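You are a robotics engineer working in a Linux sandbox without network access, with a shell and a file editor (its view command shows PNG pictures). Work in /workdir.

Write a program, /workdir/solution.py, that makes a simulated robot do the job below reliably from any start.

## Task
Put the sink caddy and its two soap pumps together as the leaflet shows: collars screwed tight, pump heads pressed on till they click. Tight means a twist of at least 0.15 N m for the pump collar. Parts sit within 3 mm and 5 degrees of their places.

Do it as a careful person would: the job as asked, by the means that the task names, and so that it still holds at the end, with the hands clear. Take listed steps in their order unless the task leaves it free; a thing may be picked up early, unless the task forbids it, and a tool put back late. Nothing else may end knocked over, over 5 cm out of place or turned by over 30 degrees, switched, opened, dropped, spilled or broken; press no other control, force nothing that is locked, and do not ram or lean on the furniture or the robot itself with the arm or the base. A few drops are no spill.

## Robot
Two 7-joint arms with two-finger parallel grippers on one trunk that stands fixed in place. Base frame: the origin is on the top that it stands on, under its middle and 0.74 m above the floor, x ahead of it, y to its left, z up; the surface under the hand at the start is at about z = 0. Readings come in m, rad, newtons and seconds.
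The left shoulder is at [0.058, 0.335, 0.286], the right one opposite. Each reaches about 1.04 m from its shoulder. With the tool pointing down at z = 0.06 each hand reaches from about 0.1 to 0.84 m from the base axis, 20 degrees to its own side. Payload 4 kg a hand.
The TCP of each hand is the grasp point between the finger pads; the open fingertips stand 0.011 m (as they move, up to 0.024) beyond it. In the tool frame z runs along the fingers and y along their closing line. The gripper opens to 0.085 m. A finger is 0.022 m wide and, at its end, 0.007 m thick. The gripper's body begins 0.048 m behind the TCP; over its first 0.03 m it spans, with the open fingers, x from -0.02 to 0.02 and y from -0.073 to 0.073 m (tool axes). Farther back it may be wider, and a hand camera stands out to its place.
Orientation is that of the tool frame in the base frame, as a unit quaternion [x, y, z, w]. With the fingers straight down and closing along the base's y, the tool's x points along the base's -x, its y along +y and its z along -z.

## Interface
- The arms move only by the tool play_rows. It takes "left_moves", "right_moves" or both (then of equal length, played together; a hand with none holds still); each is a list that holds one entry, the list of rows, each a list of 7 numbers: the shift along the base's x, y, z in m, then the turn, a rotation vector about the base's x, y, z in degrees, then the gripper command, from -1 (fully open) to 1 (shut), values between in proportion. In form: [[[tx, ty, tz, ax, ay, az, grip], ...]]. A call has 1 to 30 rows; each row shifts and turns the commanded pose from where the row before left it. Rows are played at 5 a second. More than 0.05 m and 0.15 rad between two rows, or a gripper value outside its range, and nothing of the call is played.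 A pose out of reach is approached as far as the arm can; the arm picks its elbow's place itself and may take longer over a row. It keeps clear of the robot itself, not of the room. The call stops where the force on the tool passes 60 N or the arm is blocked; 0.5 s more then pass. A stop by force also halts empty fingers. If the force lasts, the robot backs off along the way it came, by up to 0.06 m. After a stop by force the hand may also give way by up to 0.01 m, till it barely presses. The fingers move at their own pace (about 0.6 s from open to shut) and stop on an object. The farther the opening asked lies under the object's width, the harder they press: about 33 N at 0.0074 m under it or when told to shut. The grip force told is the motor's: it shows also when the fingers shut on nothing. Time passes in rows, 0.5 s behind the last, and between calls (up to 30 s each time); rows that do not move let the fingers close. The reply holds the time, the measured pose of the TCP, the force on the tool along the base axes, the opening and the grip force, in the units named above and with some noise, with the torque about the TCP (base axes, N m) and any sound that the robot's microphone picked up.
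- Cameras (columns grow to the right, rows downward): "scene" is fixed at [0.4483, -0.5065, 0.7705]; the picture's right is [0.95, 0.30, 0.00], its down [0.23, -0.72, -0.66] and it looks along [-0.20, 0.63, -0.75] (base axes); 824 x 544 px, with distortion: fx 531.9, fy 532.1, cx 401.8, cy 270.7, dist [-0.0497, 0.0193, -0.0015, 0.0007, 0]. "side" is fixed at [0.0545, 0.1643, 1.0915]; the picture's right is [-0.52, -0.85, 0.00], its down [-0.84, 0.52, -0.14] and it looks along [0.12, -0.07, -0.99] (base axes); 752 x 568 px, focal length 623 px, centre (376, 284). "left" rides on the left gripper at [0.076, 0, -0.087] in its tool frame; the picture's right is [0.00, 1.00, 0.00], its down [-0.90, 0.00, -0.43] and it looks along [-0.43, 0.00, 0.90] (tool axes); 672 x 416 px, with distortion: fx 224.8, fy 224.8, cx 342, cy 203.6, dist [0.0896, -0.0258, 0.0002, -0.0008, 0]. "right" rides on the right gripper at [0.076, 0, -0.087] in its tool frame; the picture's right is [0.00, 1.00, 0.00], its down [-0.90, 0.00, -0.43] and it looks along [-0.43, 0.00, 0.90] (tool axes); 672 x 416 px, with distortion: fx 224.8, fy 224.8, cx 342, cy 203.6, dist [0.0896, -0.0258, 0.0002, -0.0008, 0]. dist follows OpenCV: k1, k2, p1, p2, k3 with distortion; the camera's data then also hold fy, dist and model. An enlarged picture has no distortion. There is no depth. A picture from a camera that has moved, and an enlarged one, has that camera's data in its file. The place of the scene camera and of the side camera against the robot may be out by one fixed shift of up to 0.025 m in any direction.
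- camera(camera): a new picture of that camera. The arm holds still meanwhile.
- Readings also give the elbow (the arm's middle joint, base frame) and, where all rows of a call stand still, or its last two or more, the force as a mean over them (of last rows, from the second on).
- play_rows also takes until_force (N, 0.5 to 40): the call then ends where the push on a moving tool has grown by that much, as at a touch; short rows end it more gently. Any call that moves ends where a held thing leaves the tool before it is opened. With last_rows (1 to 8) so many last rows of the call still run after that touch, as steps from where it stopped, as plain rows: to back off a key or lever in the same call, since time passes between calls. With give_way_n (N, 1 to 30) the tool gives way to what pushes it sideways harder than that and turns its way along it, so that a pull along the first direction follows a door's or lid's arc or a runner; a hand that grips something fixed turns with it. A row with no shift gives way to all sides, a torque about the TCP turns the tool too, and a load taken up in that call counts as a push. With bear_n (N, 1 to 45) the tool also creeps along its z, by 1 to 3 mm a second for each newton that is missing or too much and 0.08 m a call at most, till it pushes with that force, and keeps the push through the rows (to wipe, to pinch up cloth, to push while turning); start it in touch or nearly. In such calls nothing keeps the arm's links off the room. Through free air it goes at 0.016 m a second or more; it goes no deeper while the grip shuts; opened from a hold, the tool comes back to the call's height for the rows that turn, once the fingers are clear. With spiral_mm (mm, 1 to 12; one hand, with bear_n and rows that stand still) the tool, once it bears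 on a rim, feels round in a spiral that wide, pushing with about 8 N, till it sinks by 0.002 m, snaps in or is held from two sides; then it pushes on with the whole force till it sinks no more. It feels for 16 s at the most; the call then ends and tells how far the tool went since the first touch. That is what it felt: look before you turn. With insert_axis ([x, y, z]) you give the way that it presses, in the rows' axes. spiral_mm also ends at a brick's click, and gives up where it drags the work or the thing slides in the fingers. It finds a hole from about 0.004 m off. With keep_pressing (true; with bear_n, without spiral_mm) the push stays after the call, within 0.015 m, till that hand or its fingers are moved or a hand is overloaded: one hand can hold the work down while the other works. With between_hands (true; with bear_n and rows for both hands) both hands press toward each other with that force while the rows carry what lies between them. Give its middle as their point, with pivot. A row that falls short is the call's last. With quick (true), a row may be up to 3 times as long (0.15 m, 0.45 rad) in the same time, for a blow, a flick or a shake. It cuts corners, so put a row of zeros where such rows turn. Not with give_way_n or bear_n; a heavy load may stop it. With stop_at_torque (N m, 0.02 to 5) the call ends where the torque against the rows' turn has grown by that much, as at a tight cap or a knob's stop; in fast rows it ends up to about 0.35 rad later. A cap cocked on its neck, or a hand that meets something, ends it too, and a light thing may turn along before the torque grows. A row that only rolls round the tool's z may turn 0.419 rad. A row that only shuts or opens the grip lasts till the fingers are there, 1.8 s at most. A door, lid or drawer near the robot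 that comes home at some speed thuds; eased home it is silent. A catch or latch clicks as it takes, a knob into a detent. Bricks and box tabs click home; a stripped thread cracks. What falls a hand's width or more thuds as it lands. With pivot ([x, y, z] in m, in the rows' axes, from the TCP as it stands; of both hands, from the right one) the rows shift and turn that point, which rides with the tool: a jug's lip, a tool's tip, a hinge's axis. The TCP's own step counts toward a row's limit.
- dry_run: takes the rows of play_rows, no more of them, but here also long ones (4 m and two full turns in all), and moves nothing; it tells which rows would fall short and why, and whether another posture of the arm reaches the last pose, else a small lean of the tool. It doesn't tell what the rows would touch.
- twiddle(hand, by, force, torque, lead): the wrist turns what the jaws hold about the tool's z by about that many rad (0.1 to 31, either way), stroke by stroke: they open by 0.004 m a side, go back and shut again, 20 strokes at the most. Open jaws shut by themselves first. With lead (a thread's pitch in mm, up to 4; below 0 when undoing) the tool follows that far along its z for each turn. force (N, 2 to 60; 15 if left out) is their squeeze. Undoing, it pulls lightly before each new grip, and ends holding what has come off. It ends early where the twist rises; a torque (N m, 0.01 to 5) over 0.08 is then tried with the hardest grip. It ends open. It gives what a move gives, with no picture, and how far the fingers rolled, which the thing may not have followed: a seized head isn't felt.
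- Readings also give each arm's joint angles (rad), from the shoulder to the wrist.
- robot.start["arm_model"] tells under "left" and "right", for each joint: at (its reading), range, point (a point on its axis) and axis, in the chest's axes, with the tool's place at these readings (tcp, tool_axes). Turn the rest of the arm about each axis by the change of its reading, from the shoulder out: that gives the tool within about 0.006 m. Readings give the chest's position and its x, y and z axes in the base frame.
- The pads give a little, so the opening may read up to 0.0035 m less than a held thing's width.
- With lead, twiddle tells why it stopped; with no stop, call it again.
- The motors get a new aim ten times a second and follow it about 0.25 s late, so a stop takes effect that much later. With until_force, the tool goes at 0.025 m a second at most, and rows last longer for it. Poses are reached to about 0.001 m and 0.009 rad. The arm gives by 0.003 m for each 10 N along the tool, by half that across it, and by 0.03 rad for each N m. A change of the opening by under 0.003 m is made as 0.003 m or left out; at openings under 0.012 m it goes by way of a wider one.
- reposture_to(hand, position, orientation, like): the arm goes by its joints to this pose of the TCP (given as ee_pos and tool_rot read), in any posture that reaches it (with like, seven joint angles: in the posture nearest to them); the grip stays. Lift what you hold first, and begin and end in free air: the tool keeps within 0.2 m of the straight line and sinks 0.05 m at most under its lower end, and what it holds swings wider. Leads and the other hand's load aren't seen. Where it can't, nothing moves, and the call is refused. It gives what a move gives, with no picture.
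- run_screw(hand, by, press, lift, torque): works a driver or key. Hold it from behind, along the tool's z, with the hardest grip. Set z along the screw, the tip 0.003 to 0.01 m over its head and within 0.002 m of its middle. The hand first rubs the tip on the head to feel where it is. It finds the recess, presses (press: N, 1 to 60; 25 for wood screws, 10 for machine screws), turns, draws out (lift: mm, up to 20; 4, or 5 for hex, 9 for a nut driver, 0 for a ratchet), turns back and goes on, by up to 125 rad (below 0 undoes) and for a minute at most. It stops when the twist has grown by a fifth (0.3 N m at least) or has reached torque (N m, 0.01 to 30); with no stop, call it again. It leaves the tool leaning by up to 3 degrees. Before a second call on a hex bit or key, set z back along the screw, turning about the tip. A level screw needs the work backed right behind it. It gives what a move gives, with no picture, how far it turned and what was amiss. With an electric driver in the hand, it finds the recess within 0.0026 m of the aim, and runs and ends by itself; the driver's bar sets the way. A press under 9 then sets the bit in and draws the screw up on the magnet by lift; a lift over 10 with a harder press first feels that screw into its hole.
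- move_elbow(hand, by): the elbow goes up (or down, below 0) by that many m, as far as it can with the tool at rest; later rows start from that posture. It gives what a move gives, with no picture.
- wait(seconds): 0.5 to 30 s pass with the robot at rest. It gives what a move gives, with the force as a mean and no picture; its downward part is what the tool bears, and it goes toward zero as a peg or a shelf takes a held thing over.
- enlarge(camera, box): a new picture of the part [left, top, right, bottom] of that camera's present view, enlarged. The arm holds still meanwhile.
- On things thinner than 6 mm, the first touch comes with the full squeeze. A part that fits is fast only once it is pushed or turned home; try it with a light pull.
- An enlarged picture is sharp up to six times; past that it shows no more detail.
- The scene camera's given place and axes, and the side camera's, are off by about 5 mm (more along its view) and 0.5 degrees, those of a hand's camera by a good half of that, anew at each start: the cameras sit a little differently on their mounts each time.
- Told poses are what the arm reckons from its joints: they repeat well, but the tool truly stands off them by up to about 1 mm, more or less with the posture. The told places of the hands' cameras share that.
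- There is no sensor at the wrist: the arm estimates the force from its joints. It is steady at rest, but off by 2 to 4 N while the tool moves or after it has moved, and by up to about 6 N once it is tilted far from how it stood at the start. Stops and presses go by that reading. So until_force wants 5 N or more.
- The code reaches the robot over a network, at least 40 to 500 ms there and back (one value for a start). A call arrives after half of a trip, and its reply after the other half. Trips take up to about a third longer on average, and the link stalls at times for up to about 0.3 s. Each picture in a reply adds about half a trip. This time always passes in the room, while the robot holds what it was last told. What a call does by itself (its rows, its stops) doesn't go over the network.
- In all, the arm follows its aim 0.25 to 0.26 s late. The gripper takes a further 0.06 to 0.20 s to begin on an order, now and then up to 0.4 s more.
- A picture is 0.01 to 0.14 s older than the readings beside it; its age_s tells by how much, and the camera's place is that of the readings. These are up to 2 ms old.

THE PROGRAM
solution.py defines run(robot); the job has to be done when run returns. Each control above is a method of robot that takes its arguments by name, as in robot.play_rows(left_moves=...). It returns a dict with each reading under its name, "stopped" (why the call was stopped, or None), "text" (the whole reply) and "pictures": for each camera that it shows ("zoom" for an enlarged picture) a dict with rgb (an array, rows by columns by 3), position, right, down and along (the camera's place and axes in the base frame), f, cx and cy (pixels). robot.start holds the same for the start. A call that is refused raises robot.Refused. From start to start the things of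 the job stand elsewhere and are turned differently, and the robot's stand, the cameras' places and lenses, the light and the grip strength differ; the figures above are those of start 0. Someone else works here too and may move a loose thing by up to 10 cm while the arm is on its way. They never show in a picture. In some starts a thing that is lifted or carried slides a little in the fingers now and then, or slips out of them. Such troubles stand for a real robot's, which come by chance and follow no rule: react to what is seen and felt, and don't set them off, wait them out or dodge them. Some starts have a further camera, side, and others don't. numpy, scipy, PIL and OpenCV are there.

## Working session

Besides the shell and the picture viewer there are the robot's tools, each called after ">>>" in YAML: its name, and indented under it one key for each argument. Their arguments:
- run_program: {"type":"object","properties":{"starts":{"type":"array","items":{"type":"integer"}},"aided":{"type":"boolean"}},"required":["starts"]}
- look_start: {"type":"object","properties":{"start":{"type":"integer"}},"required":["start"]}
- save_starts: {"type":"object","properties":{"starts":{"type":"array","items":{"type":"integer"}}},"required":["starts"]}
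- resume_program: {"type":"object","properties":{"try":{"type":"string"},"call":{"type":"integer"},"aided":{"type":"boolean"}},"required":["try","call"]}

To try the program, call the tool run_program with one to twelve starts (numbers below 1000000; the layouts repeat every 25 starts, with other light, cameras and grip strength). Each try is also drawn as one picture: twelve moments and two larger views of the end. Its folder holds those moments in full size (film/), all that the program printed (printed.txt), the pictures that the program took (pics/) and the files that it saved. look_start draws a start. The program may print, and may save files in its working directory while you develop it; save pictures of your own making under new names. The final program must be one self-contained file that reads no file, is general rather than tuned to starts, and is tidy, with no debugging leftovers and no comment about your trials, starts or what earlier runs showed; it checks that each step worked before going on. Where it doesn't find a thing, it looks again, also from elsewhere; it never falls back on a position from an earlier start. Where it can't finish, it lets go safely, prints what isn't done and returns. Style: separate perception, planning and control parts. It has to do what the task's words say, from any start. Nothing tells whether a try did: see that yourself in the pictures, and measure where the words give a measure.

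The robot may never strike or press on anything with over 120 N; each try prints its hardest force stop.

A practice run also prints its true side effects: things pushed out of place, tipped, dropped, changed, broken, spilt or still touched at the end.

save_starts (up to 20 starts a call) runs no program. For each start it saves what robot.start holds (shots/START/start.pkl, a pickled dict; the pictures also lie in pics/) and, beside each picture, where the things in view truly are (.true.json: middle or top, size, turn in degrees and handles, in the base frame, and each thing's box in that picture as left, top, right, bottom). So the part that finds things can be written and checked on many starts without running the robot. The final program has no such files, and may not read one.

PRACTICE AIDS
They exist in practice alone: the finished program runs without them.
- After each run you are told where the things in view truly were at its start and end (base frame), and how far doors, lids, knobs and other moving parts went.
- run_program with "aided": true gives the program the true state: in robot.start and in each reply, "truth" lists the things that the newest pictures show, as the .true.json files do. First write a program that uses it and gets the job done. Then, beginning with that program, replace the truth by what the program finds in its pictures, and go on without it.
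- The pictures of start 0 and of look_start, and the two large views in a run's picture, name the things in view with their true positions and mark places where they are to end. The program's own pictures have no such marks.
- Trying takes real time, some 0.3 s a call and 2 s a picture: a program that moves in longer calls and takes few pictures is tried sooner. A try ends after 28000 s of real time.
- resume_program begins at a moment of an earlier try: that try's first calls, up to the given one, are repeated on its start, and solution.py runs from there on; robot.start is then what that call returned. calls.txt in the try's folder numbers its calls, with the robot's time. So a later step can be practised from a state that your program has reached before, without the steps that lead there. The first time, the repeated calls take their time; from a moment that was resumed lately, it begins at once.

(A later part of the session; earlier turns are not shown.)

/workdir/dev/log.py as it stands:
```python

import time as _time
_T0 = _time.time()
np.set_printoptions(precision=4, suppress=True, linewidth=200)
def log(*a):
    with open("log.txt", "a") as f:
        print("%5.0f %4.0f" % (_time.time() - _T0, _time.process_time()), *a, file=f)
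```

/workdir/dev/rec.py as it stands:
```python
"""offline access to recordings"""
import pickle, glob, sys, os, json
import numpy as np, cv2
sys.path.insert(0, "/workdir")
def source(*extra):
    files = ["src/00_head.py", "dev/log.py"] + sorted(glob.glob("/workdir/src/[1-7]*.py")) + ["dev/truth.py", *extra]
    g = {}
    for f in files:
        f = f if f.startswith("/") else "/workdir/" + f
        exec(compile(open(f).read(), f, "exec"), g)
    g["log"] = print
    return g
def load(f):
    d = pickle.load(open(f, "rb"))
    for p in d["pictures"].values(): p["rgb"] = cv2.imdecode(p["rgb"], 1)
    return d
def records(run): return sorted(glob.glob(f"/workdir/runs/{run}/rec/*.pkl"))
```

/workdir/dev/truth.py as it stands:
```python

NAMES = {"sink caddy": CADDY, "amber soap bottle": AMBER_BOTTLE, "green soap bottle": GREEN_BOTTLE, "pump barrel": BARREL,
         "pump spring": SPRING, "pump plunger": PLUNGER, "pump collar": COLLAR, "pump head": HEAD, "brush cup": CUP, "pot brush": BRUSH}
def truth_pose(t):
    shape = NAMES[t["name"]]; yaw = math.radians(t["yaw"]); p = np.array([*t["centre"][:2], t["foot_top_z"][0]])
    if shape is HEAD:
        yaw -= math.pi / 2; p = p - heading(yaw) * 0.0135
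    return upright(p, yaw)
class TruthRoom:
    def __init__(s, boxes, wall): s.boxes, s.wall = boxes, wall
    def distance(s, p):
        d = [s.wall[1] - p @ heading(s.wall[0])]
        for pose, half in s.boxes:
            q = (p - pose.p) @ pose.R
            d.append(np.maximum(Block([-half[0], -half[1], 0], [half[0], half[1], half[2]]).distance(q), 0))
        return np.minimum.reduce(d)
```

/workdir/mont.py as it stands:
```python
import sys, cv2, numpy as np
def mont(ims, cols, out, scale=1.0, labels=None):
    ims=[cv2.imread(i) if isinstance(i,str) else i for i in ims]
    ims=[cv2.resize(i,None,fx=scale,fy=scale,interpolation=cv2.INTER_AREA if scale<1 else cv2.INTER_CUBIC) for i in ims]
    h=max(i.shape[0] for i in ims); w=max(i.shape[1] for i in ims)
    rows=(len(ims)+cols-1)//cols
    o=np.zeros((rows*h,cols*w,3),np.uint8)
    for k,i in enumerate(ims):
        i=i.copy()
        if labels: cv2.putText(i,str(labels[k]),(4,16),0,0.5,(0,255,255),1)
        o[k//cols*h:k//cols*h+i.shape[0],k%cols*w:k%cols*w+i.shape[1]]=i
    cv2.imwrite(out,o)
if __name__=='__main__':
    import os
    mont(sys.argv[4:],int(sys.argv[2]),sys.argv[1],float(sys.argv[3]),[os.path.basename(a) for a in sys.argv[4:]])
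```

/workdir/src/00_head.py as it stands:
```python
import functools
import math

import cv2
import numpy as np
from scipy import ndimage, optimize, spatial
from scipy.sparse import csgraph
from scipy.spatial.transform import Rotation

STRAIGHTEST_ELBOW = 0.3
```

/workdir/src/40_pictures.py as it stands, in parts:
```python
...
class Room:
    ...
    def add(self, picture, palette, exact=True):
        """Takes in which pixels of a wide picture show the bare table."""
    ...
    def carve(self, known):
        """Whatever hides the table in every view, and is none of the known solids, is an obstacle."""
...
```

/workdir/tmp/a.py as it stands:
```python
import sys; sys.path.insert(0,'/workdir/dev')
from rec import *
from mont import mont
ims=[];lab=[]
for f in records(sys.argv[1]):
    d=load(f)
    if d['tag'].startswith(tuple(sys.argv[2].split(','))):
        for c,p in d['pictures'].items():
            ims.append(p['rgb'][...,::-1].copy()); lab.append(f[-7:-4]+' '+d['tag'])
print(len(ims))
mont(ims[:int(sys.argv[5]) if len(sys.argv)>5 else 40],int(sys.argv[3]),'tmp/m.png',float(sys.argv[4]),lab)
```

```bash
cd /workdir; for k in 27 28 29 30 31 32 33 34 35 36; do echo "== $k"; grep -E "SLID|SLIPPED|FELL|MOVED|SHORT|NO DOCK|TOUCH|MISSED|TROUBLE|HEARD|not in view|refused|put back|no route|surveyed" runs/017_start$k/log.txt | cut -c1-250; done; grep -h swing runs/017_*/log.txt | awk '{print $NF}' | sort -g | awk '{a[NR]=$1} END {print NR, a[int(NR/2)], a[int(NR*0.9)], a[NR]}'
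```

```text
== 27
  138    4 surveyed 11 wall (array([ 1., -0., -0.], dtype=float32), np.float64(0.74))
  166    4 HEARD ['heard: thud']
  166    4 SLIPPED the amber bottle slipped out of the right hand [ 0.1573 -0.4534  0.2173]
  173    4 FELL {'name': 'amber soap bottle', 'centre': [0.201, -0.571, 0.026], 'size': [0.052, 0.052, 0.104], 'yaw': -156.0, 'tilt': 90, 'foot_top_z': [0.0, 0.052]}
  507   10 MOVED near collar [ 0.297 -0.515  0.   ] {'name': 'pump collar', 'centre': [0.282, -0.582, 0.015], 'size': [0.033, 0.033, 0.03], 'yaw': 20.0, 'tilt': 0, 'foot_top_z': [0.0, 0.03]}
  507   10 TROUBLE Trouble('moved')
  539   10 HEARD ['heard: thud']
  539   10 SLIPPED the collar slipped out of the right hand [ 0.2814 -0.5824  0.1664]
  545   10 FELL {'name': 'pump collar', 'centre': [0.239, -0.634, 0.015], 'size': [0.033, 0.033, 0.03], 'yaw': -86.0, 'tilt': 180, 'foot_top_z': [0.0, 0.03]}
  603   11 NO DOCK head [ 0.2236 -0.5798  0.    ]
  713   13 MISSED {'name': 'pot brush', 'centre': [0.184, -0.355, 0.041], 'size': [0.043, 0.043, 0.081], 'yaw': -145.0, 'tilt': 1, 'foot_top_z': [0.0, 0.082]}
== 28
   21    2 SHORT the right arm fell short of its aim [-0.0068 -0.0521  0.3241] [-0.1698 -0.1371  0.34  ] [ 1.293 -0.042 -0.483  1.84  -0.017  1.337  1.391] [ 2.4382 -0.0212  0.      1.7739 -0.0002  1.3889  0.906 ]
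   22    2 reposture refused it found no way there; nothing moved
  117    7 view no route
  125   10 view no route
  191   15 surveyed 11 wall (array([ 0.7198, -0.6941, -0.    ], dtype=float32), np.float64(0.5434824174642563))
  200   15 reposture refused it found no way there; nothing moved
  203   18 TROUBLE OutOfReach('no route')
  208   18 reposture refused it found no way there; nothing moved
  210   21 TROUBLE OutOfReach('no route')
  216   21 reposture refused it found no way there; nothing moved
  244   23 reposture refused it found no way there; nothing moved
  254   23 reposture refused it found no way there; nothing moved
  274   23 reposture refused it found no way there; nothing moved
  278   27 park no route
  283   27 reposture refused it found no way there; nothing moved
  302   32 TROUBLE OutOfReach('no route')
  310   36 TROUBLE OutOfReach('no route')
  327   40 TROUBLE OutOfReach('no route')
  529   47 TROUBLE OutOfReach('no route')
  537   52 TROUBLE OutOfReach('no route')
  546   57 TROUBLE OutOfReach('no route')
  653   62 TROUBLE OutOfReach('no route')
  660   66 TROUBLE OutOfReach('no route')
  668   70 TROUBLE OutOfReach('no route')
  676   75 TROUBLE OutOfReach('no route')
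  684   79 TROUBLE OutOfReach('no route')
  721   84 reposture refused it found no way there; nothing moved
  736   84 reposture refused it found no way there; nothing moved
  758   84 reposture refused it found no way there; nothing moved
  763   89 park no route
  769   89 reposture refused it found no way there; nothing moved
  912   97 reposture refused it found no way there; nothing moved
  921   97 reposture refused it found no way there; nothing moved
  938   98 reposture refused it found no way there; nothing moved
  975  102 MISSED {'name': 'pot brush', 'centre': [0.514, 0.256, 0.041], 'size': [0.043, 0.043, 0.081], 'yaw': 94.0, 'tilt': 0, 'foot_top_z': [0.0, 0.081]}
== 29
  151    5 surveyed 11 wall (array([ 1.    , -0.0093, -0.    ], dtype=float32), np.float64(0.7337996759358794))
  264    7 SLID carried green bottle [-0.0002 -0.0004  0.0035] tilt 1
  274    7 SLID back green bottle [ 0.0001 -0.0009  0.0033] tilt 0
  279    7 put back short [ 0.0006 -0.0009  0.0071]
  928   16 MISSED {'name': 'pot brush', 'centre': [0.387, 0.577, 0.041], 'size': [0.043, 0.043, 0.081], 'yaw': 57.0, 'tilt': 1, 'foot_top_z': [0.0, 0.082]}
== 30
  156    5 surveyed 11 wall (array([ 0.7162, -0.6979, -0.    ], dtype=float32), np.float64(0.5329483294487))
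  162    9 park no route
  166   12 park no route
  170   15 park no route
  174   19 park no route
  177   22 park no route
  180   25 park no route
  184   29 park no route
  188   33 park no route
  192   37 park no route
  195   40 park no route
  198   43 park no route
  278   46 SLID back amber bottle [-0.0009 -0.0003  0.0045] tilt 1
  308   51 TROUBLE OutOfReach('no route')
  316   55 TROUBLE OutOfReach('no route')
  325   60 TROUBLE OutOfReach('no route')
  445   64 TROUBLE OutOfReach('no route')
  485   68 reposture refused it found no way there; nothing moved
  500   70 TROUBLE OutOfReach('the left arm fell short of its aim')
== 31
  165    5 surveyed 11 wall (array([ 1.    , -0.0075, -0.    ], dtype=float32), np.float64(0.6855779325310143))
  535   13 SLID carried plunger [-0.0027  0.0005 -0.0015] tilt 0
  815   20 MISSED {'name': 'pot brush', 'centre': [0.194, -0.308, 0.041], 'size': [0.043, 0.043, 0.081], 'yaw': -174.0, 'tilt': 0, 'foot_top_z': [0.0, 0.081]}
== 32
  141    4 surveyed 11 wall (array([1., 0., 0.], dtype=float32), np.float64(0.7000000000000002))
  767   14 MISSED {'name': 'pot brush', 'centre': [0.39, -0.214, 0.041], 'size': [0.043, 0.043, 0.081], 'yaw': 39.0, 'tilt': 1, 'foot_top_z': [0.0, 0.082]}
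== 33
  125    6 surveyed 11 wall (array([1., 0., 0.], dtype=float32), np.float64(0.73))
  224   10 SLID carried green bottle [-0.0023 -0.0003  0.0057] tilt 1
  247   10 SLID back green bottle [0.0001 0.0002 0.0106] tilt 1
  251   10 put back short [-0.0004 -0.0007  0.0108]
  316   11 SLID back barrel [ 0.0007  0.0007 -0.0003] tilt 4
  321   11 put back short [-0.0004 -0.0003  0.0567]
  324   11 HEARD ['heard: thud']
  413   12 HEARD ['heard: thud']
  413   12 SLIPPED the spring slipped out of the right hand [ 0.343  -0.2446  0.2022]
  419   12 FELL {'name': 'pump spring', 'centre': [0.352, -0.162, 0.006], 'size': [0.012, 0.012, 0.026], 'yaw': 18.0, 'tilt': 90, 'foot_top_z': [-0.002, 0.014]}
  800   18 HEARD ['heard: thud']
  800   18 SLIPPED the cup slipped out of the right hand [0.2317 0.0223 0.2113]
  805   18 FELL {'name': 'brush cup', 'centre': [0.265, 0.037, 0.024], 'size': [0.052, 0.052, 0.048], 'yaw': -99.0, 'tilt': 0, 'foot_top_z': [0.0, 0.048]}
  835   19 MISSED {'name': 'pot brush', 'centre': [0.382, -0.174, 0.041], 'size': [0.043, 0.043, 0.081], 'yaw': -138.0, 'tilt': 1, 'foot_top_z': [0.0, 0.082]}
== 34
  112    6 view no route
  116    9 view no route
  163   11 surveyed 11 wall (array([1., 0., 0.], dtype=float32), np.float64(0.6800000000000002))
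  211   12 SLID carried amber bottle [-0.0025  0.0001  0.0039] tilt 1
  222   12 SLID back amber bottle [-0.0016 -0.0005  0.004 ] tilt 1
  227   12 put back short [ 0.0001 -0.0001  0.0043]
  229   12 TROUBLE OutOfReach('the left arm fell short of its aim')
== 35
  138    5 surveyed 11 wall (array([ 1.   , -0.006, -0.   ], dtype=float32), np.float64(0.7359988784091547))
  601   11 SLID carried collar [-0.0002 -0.0004 -0.0051] tilt 1
  618   11 SLID back collar [ 0.0011 -0.0001 -0.0046] tilt 0
  729   13 MISSED {'name': 'pot brush', 'centre': [0.169, -0.261, 0.041], 'size': [0.043, 0.043, 0.081], 'yaw': 158.0, 'tilt': 1, 'foot_top_z': [0.0, 0.082]}
== 36
  150    6 surveyed 11 wall (array([ 1.   , -0.009, -0.   ], dtype=float32), np.float64(0.683215682404116))
  443   10 SLID back spring [ 0.0003 -0.0003  0.0024] tilt 4
  646   13 SLID carried collar [ 0.0005  0.     -0.0041] tilt 0
  656   13 SLID back collar [-0.0014  0.0003 -0.0042] tilt 0
  843   16 SLID back cup [0.0028 0.0005 0.0038] tilt 2
  848   16 put back short [ 0.0005 -0.0002  0.0042]
  849   16 TROUBLE OutOfReach('the right arm fell short of its aim')
212 0.00716524482745353 0.05767277148195678 0.5855514389336759
```

```bash
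cd /workdir && python3 mont.py tmp/m.png 4 1.6 runs/015_*/room.png runs/017_*/room.png
```

```text
(no output)
```

View /workdir/tmp/m.png

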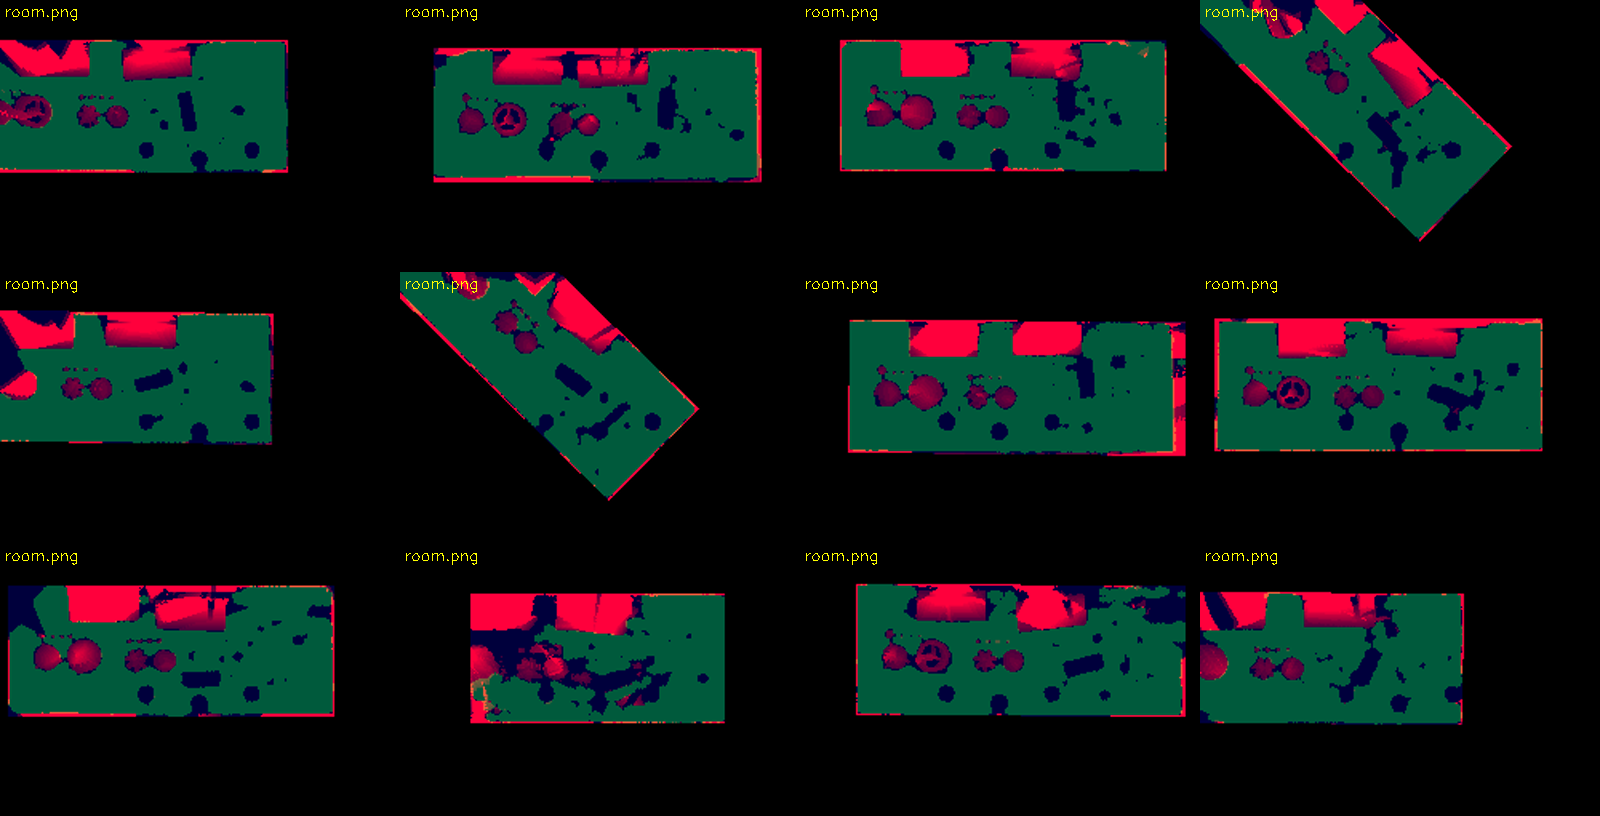

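```bash
cd /workdir
python3 tmp/a.py 017_start31 "near,lifted" 5 0.55 30; grep -h "grip brush" runs/01[57]*/log.txt
```

```text
27
  810   18 grip brush 0.0323 [-1.2  0.4  0. ]
  740   12 grip brush 0.0323 [ 0.3 -0.8  0.7]
  712   13 grip brush 0.0329 [ 0.6 -0.7  2. ]
  974  102 grip brush 0.0328 [-0.8 -0.6 -0.1]
  926   16 grip brush 0.0323 [-1.6 -1.2  1.3]
  814   20 grip brush 0.0324 [-2.6 -3.1  0.4]
  765   13 grip brush 0.0323 [0.5 0.9 1. ]
  834   19 grip brush 0.0324 [ 1.  -0.1  1.5]
  728   13 grip brush 0.0328 [ 0.7 -0.3  1. ]
```

View /workdir/tmp/m.png

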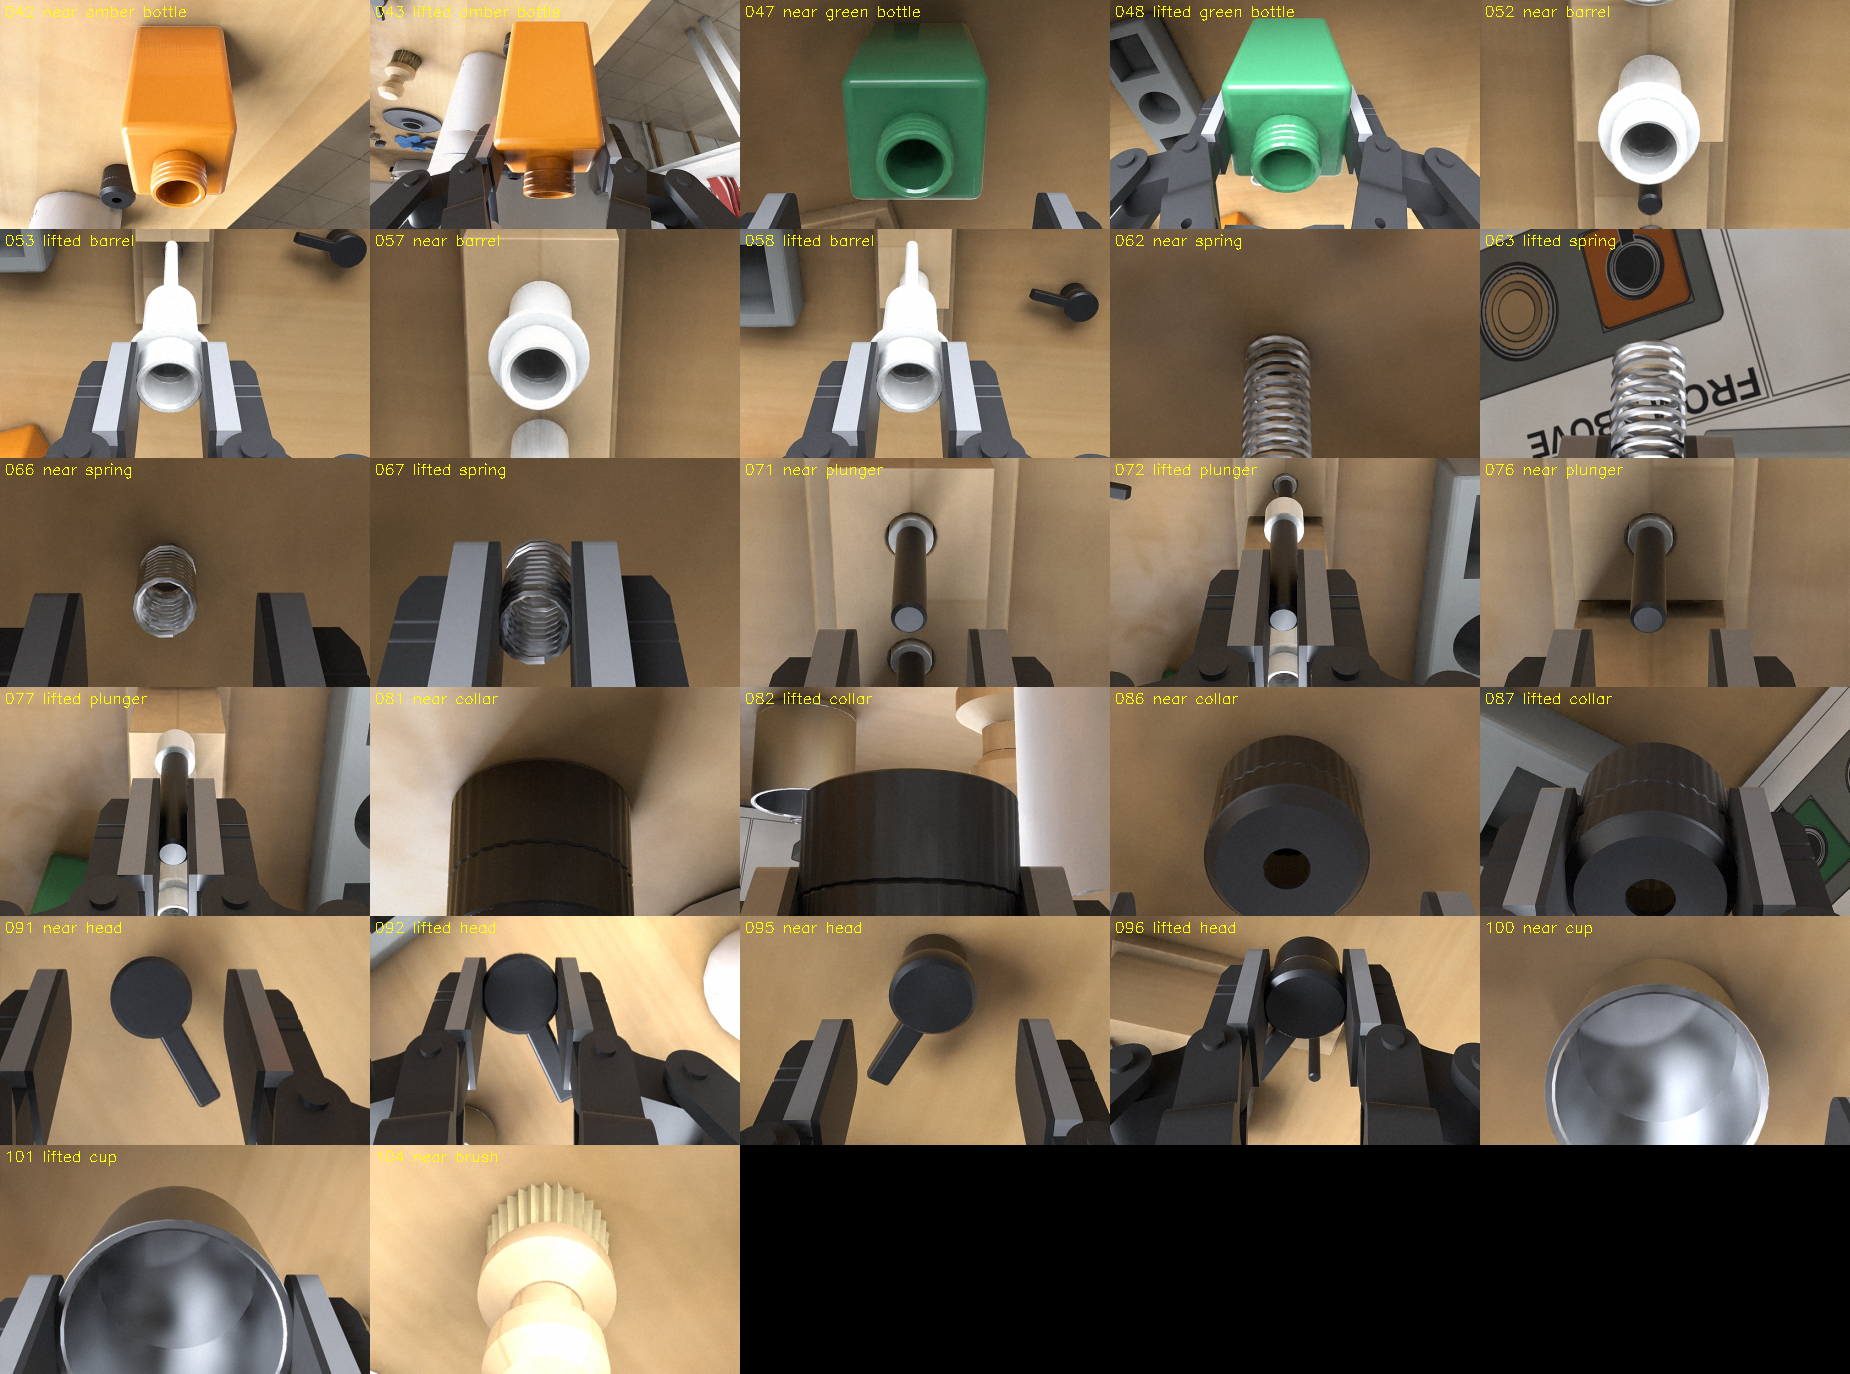

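```bash
cd /workdir && python3 tmp/a.py 017_start31 "fingers" 2 1.3 4
```

```text
8
```

View /workdir/tmp/m.png

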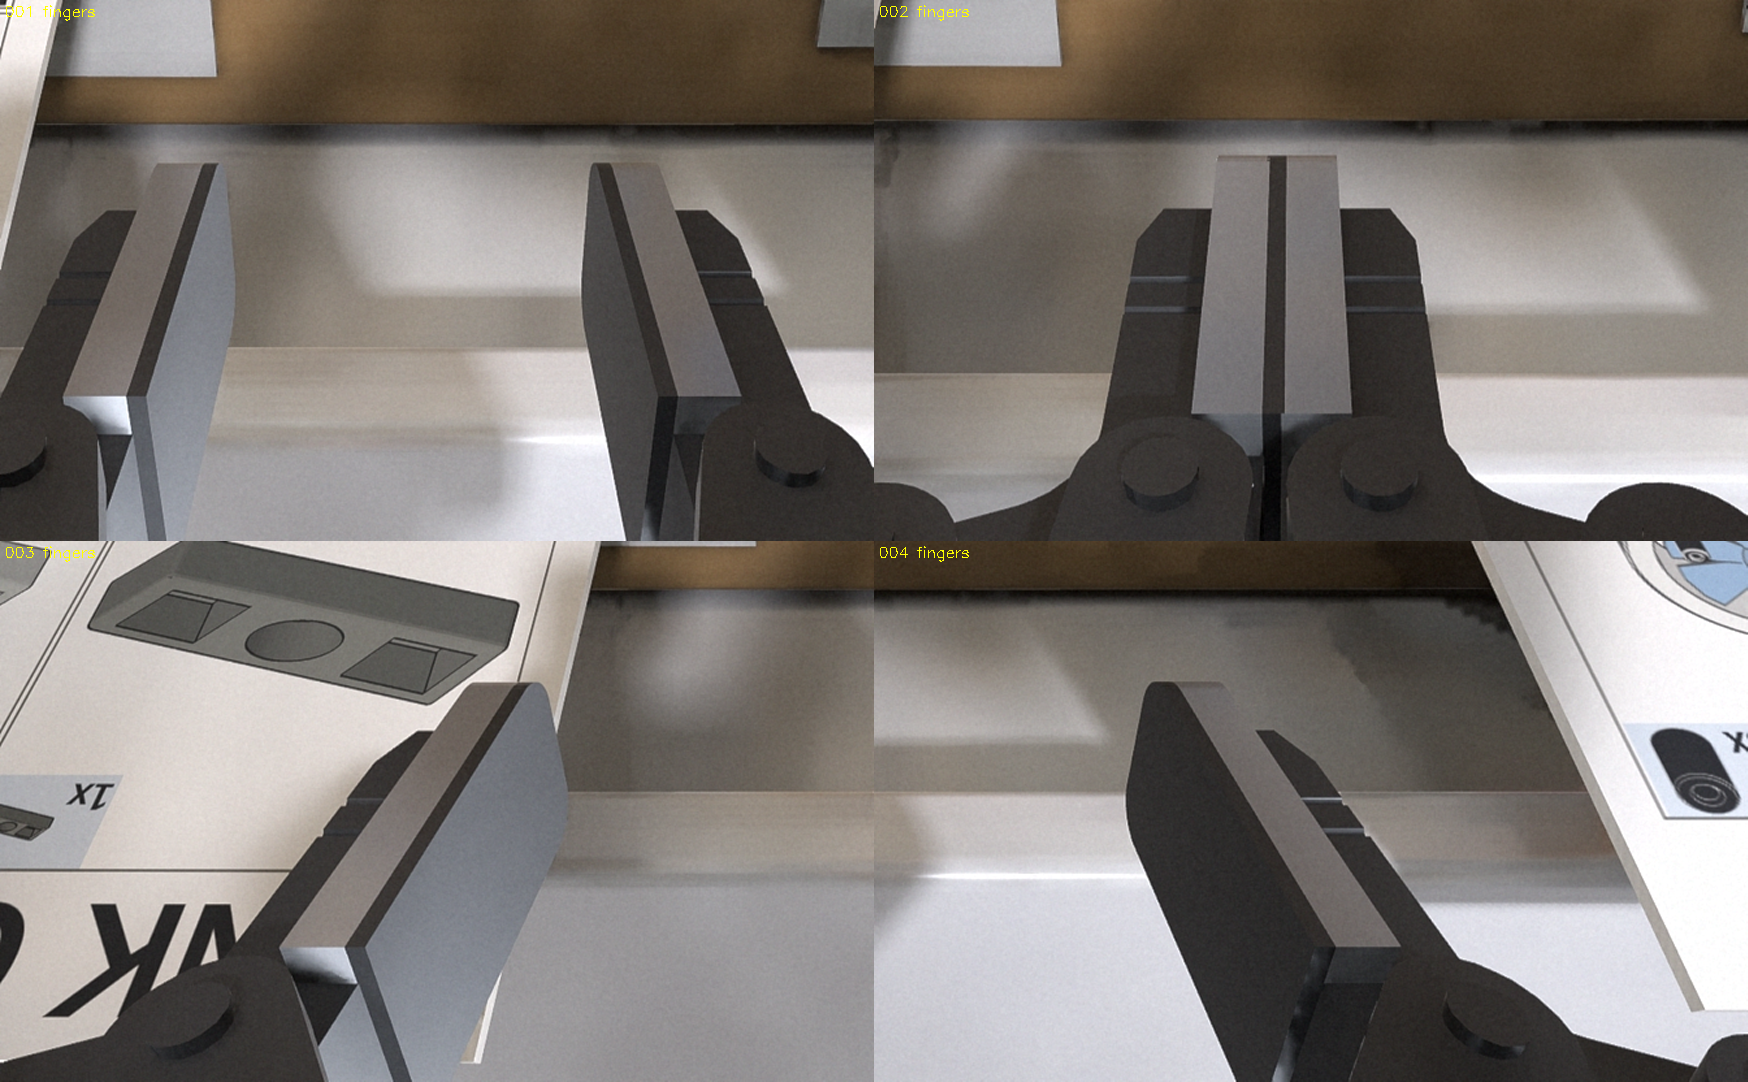

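```bash
cd /workdir && cat > dev/index.py <<'EOF'
"""index of all recorded zoom pictures: which true things they show, how large and from what angle"""
from rec import *
g = source(); globals().update({k: v for k, v in g.items() if not k.startswith("__")})
rows = []
for f in sorted(glob.glob("/workdir/runs/01[57]_*/rec/*.pkl")):
    d = pickle.load(open(f, "rb"))
    for c, p in d["pictures"].items():
        rows.append(dict(file=f, cam=d["cam"], key=c, tag=d["tag"], data={k: v for k, v in p.items() if k != "rgb"}, truth=d.get("truth", []),
                         **{k: v for k, v in d.items() if k.startswith(("left_", "right_"))}))
pickle.dump(rows, open("/workdir/tmp/index.pkl", "wb")); print(len(rows))
EOF
cd dev && python3 index.py && cd .. && cat > tmp/b.py <<'EOF'
import sys; sys.path.insert(0,'/workdir/dev')
from rec import *
from mont import mont
rows=pickle.load(open('/workdir/tmp/index.pkl','rb'))
ims=[];lab=[]
for name in sys.argv[1].split(','):
    c=[]
    for r in rows:
        if r['key']!='zoom': continue
        D=r['data']; R=np.array([D['right'],D['down'],D['along']])
        for t in r['truth']:
            if t['name']!=name: continue
            v=np.array(t['centre'])-D['position']; q=R@v; uv=q[:2]/q[2]*D['f']+[D['cx'],D['cy']]; s=D['f']/q[2]; h=max(t['size'])*0.55*s
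            if (uv-h*0.8>0).all() and (uv+h*0.8<[672,416]).all():
                el=np.hypot(*v[:2])/np.linalg.norm(v) if t['tilt']<45 or t['tilt']>135 else 0.9
                c.append((el**3*s,r['file'],uv,h,t['tilt']))
    c.sort(key=lambda x:-x[0]); seen=set(); n=0
    for s,f,uv,h,tilt in c:
        if f.split('/')[3] in seen: continue
        seen.add(f.split('/')[3])
        im=load(f)['pictures']['zoom']['rgb'][...,::-1]; im=(255*(im/255.)**0.7).astype(np.uint8); k=230/h/1.15
        ims.append(cv2.warpAffine(im,np.array([[k,0,230-k*uv[0]],[0,k,230-k*uv[1]]]),(460,460),flags=cv2.INTER_CUBIC)); lab.append(f[18:]+' %d'%tilt); n+=1
        if n==4: break
mont(ims,4,'tmp/m.png',1.0,lab)
EOF
python3 tmp/b.py "pot brush,pump head,pump barrel"
```

```text
1180
```

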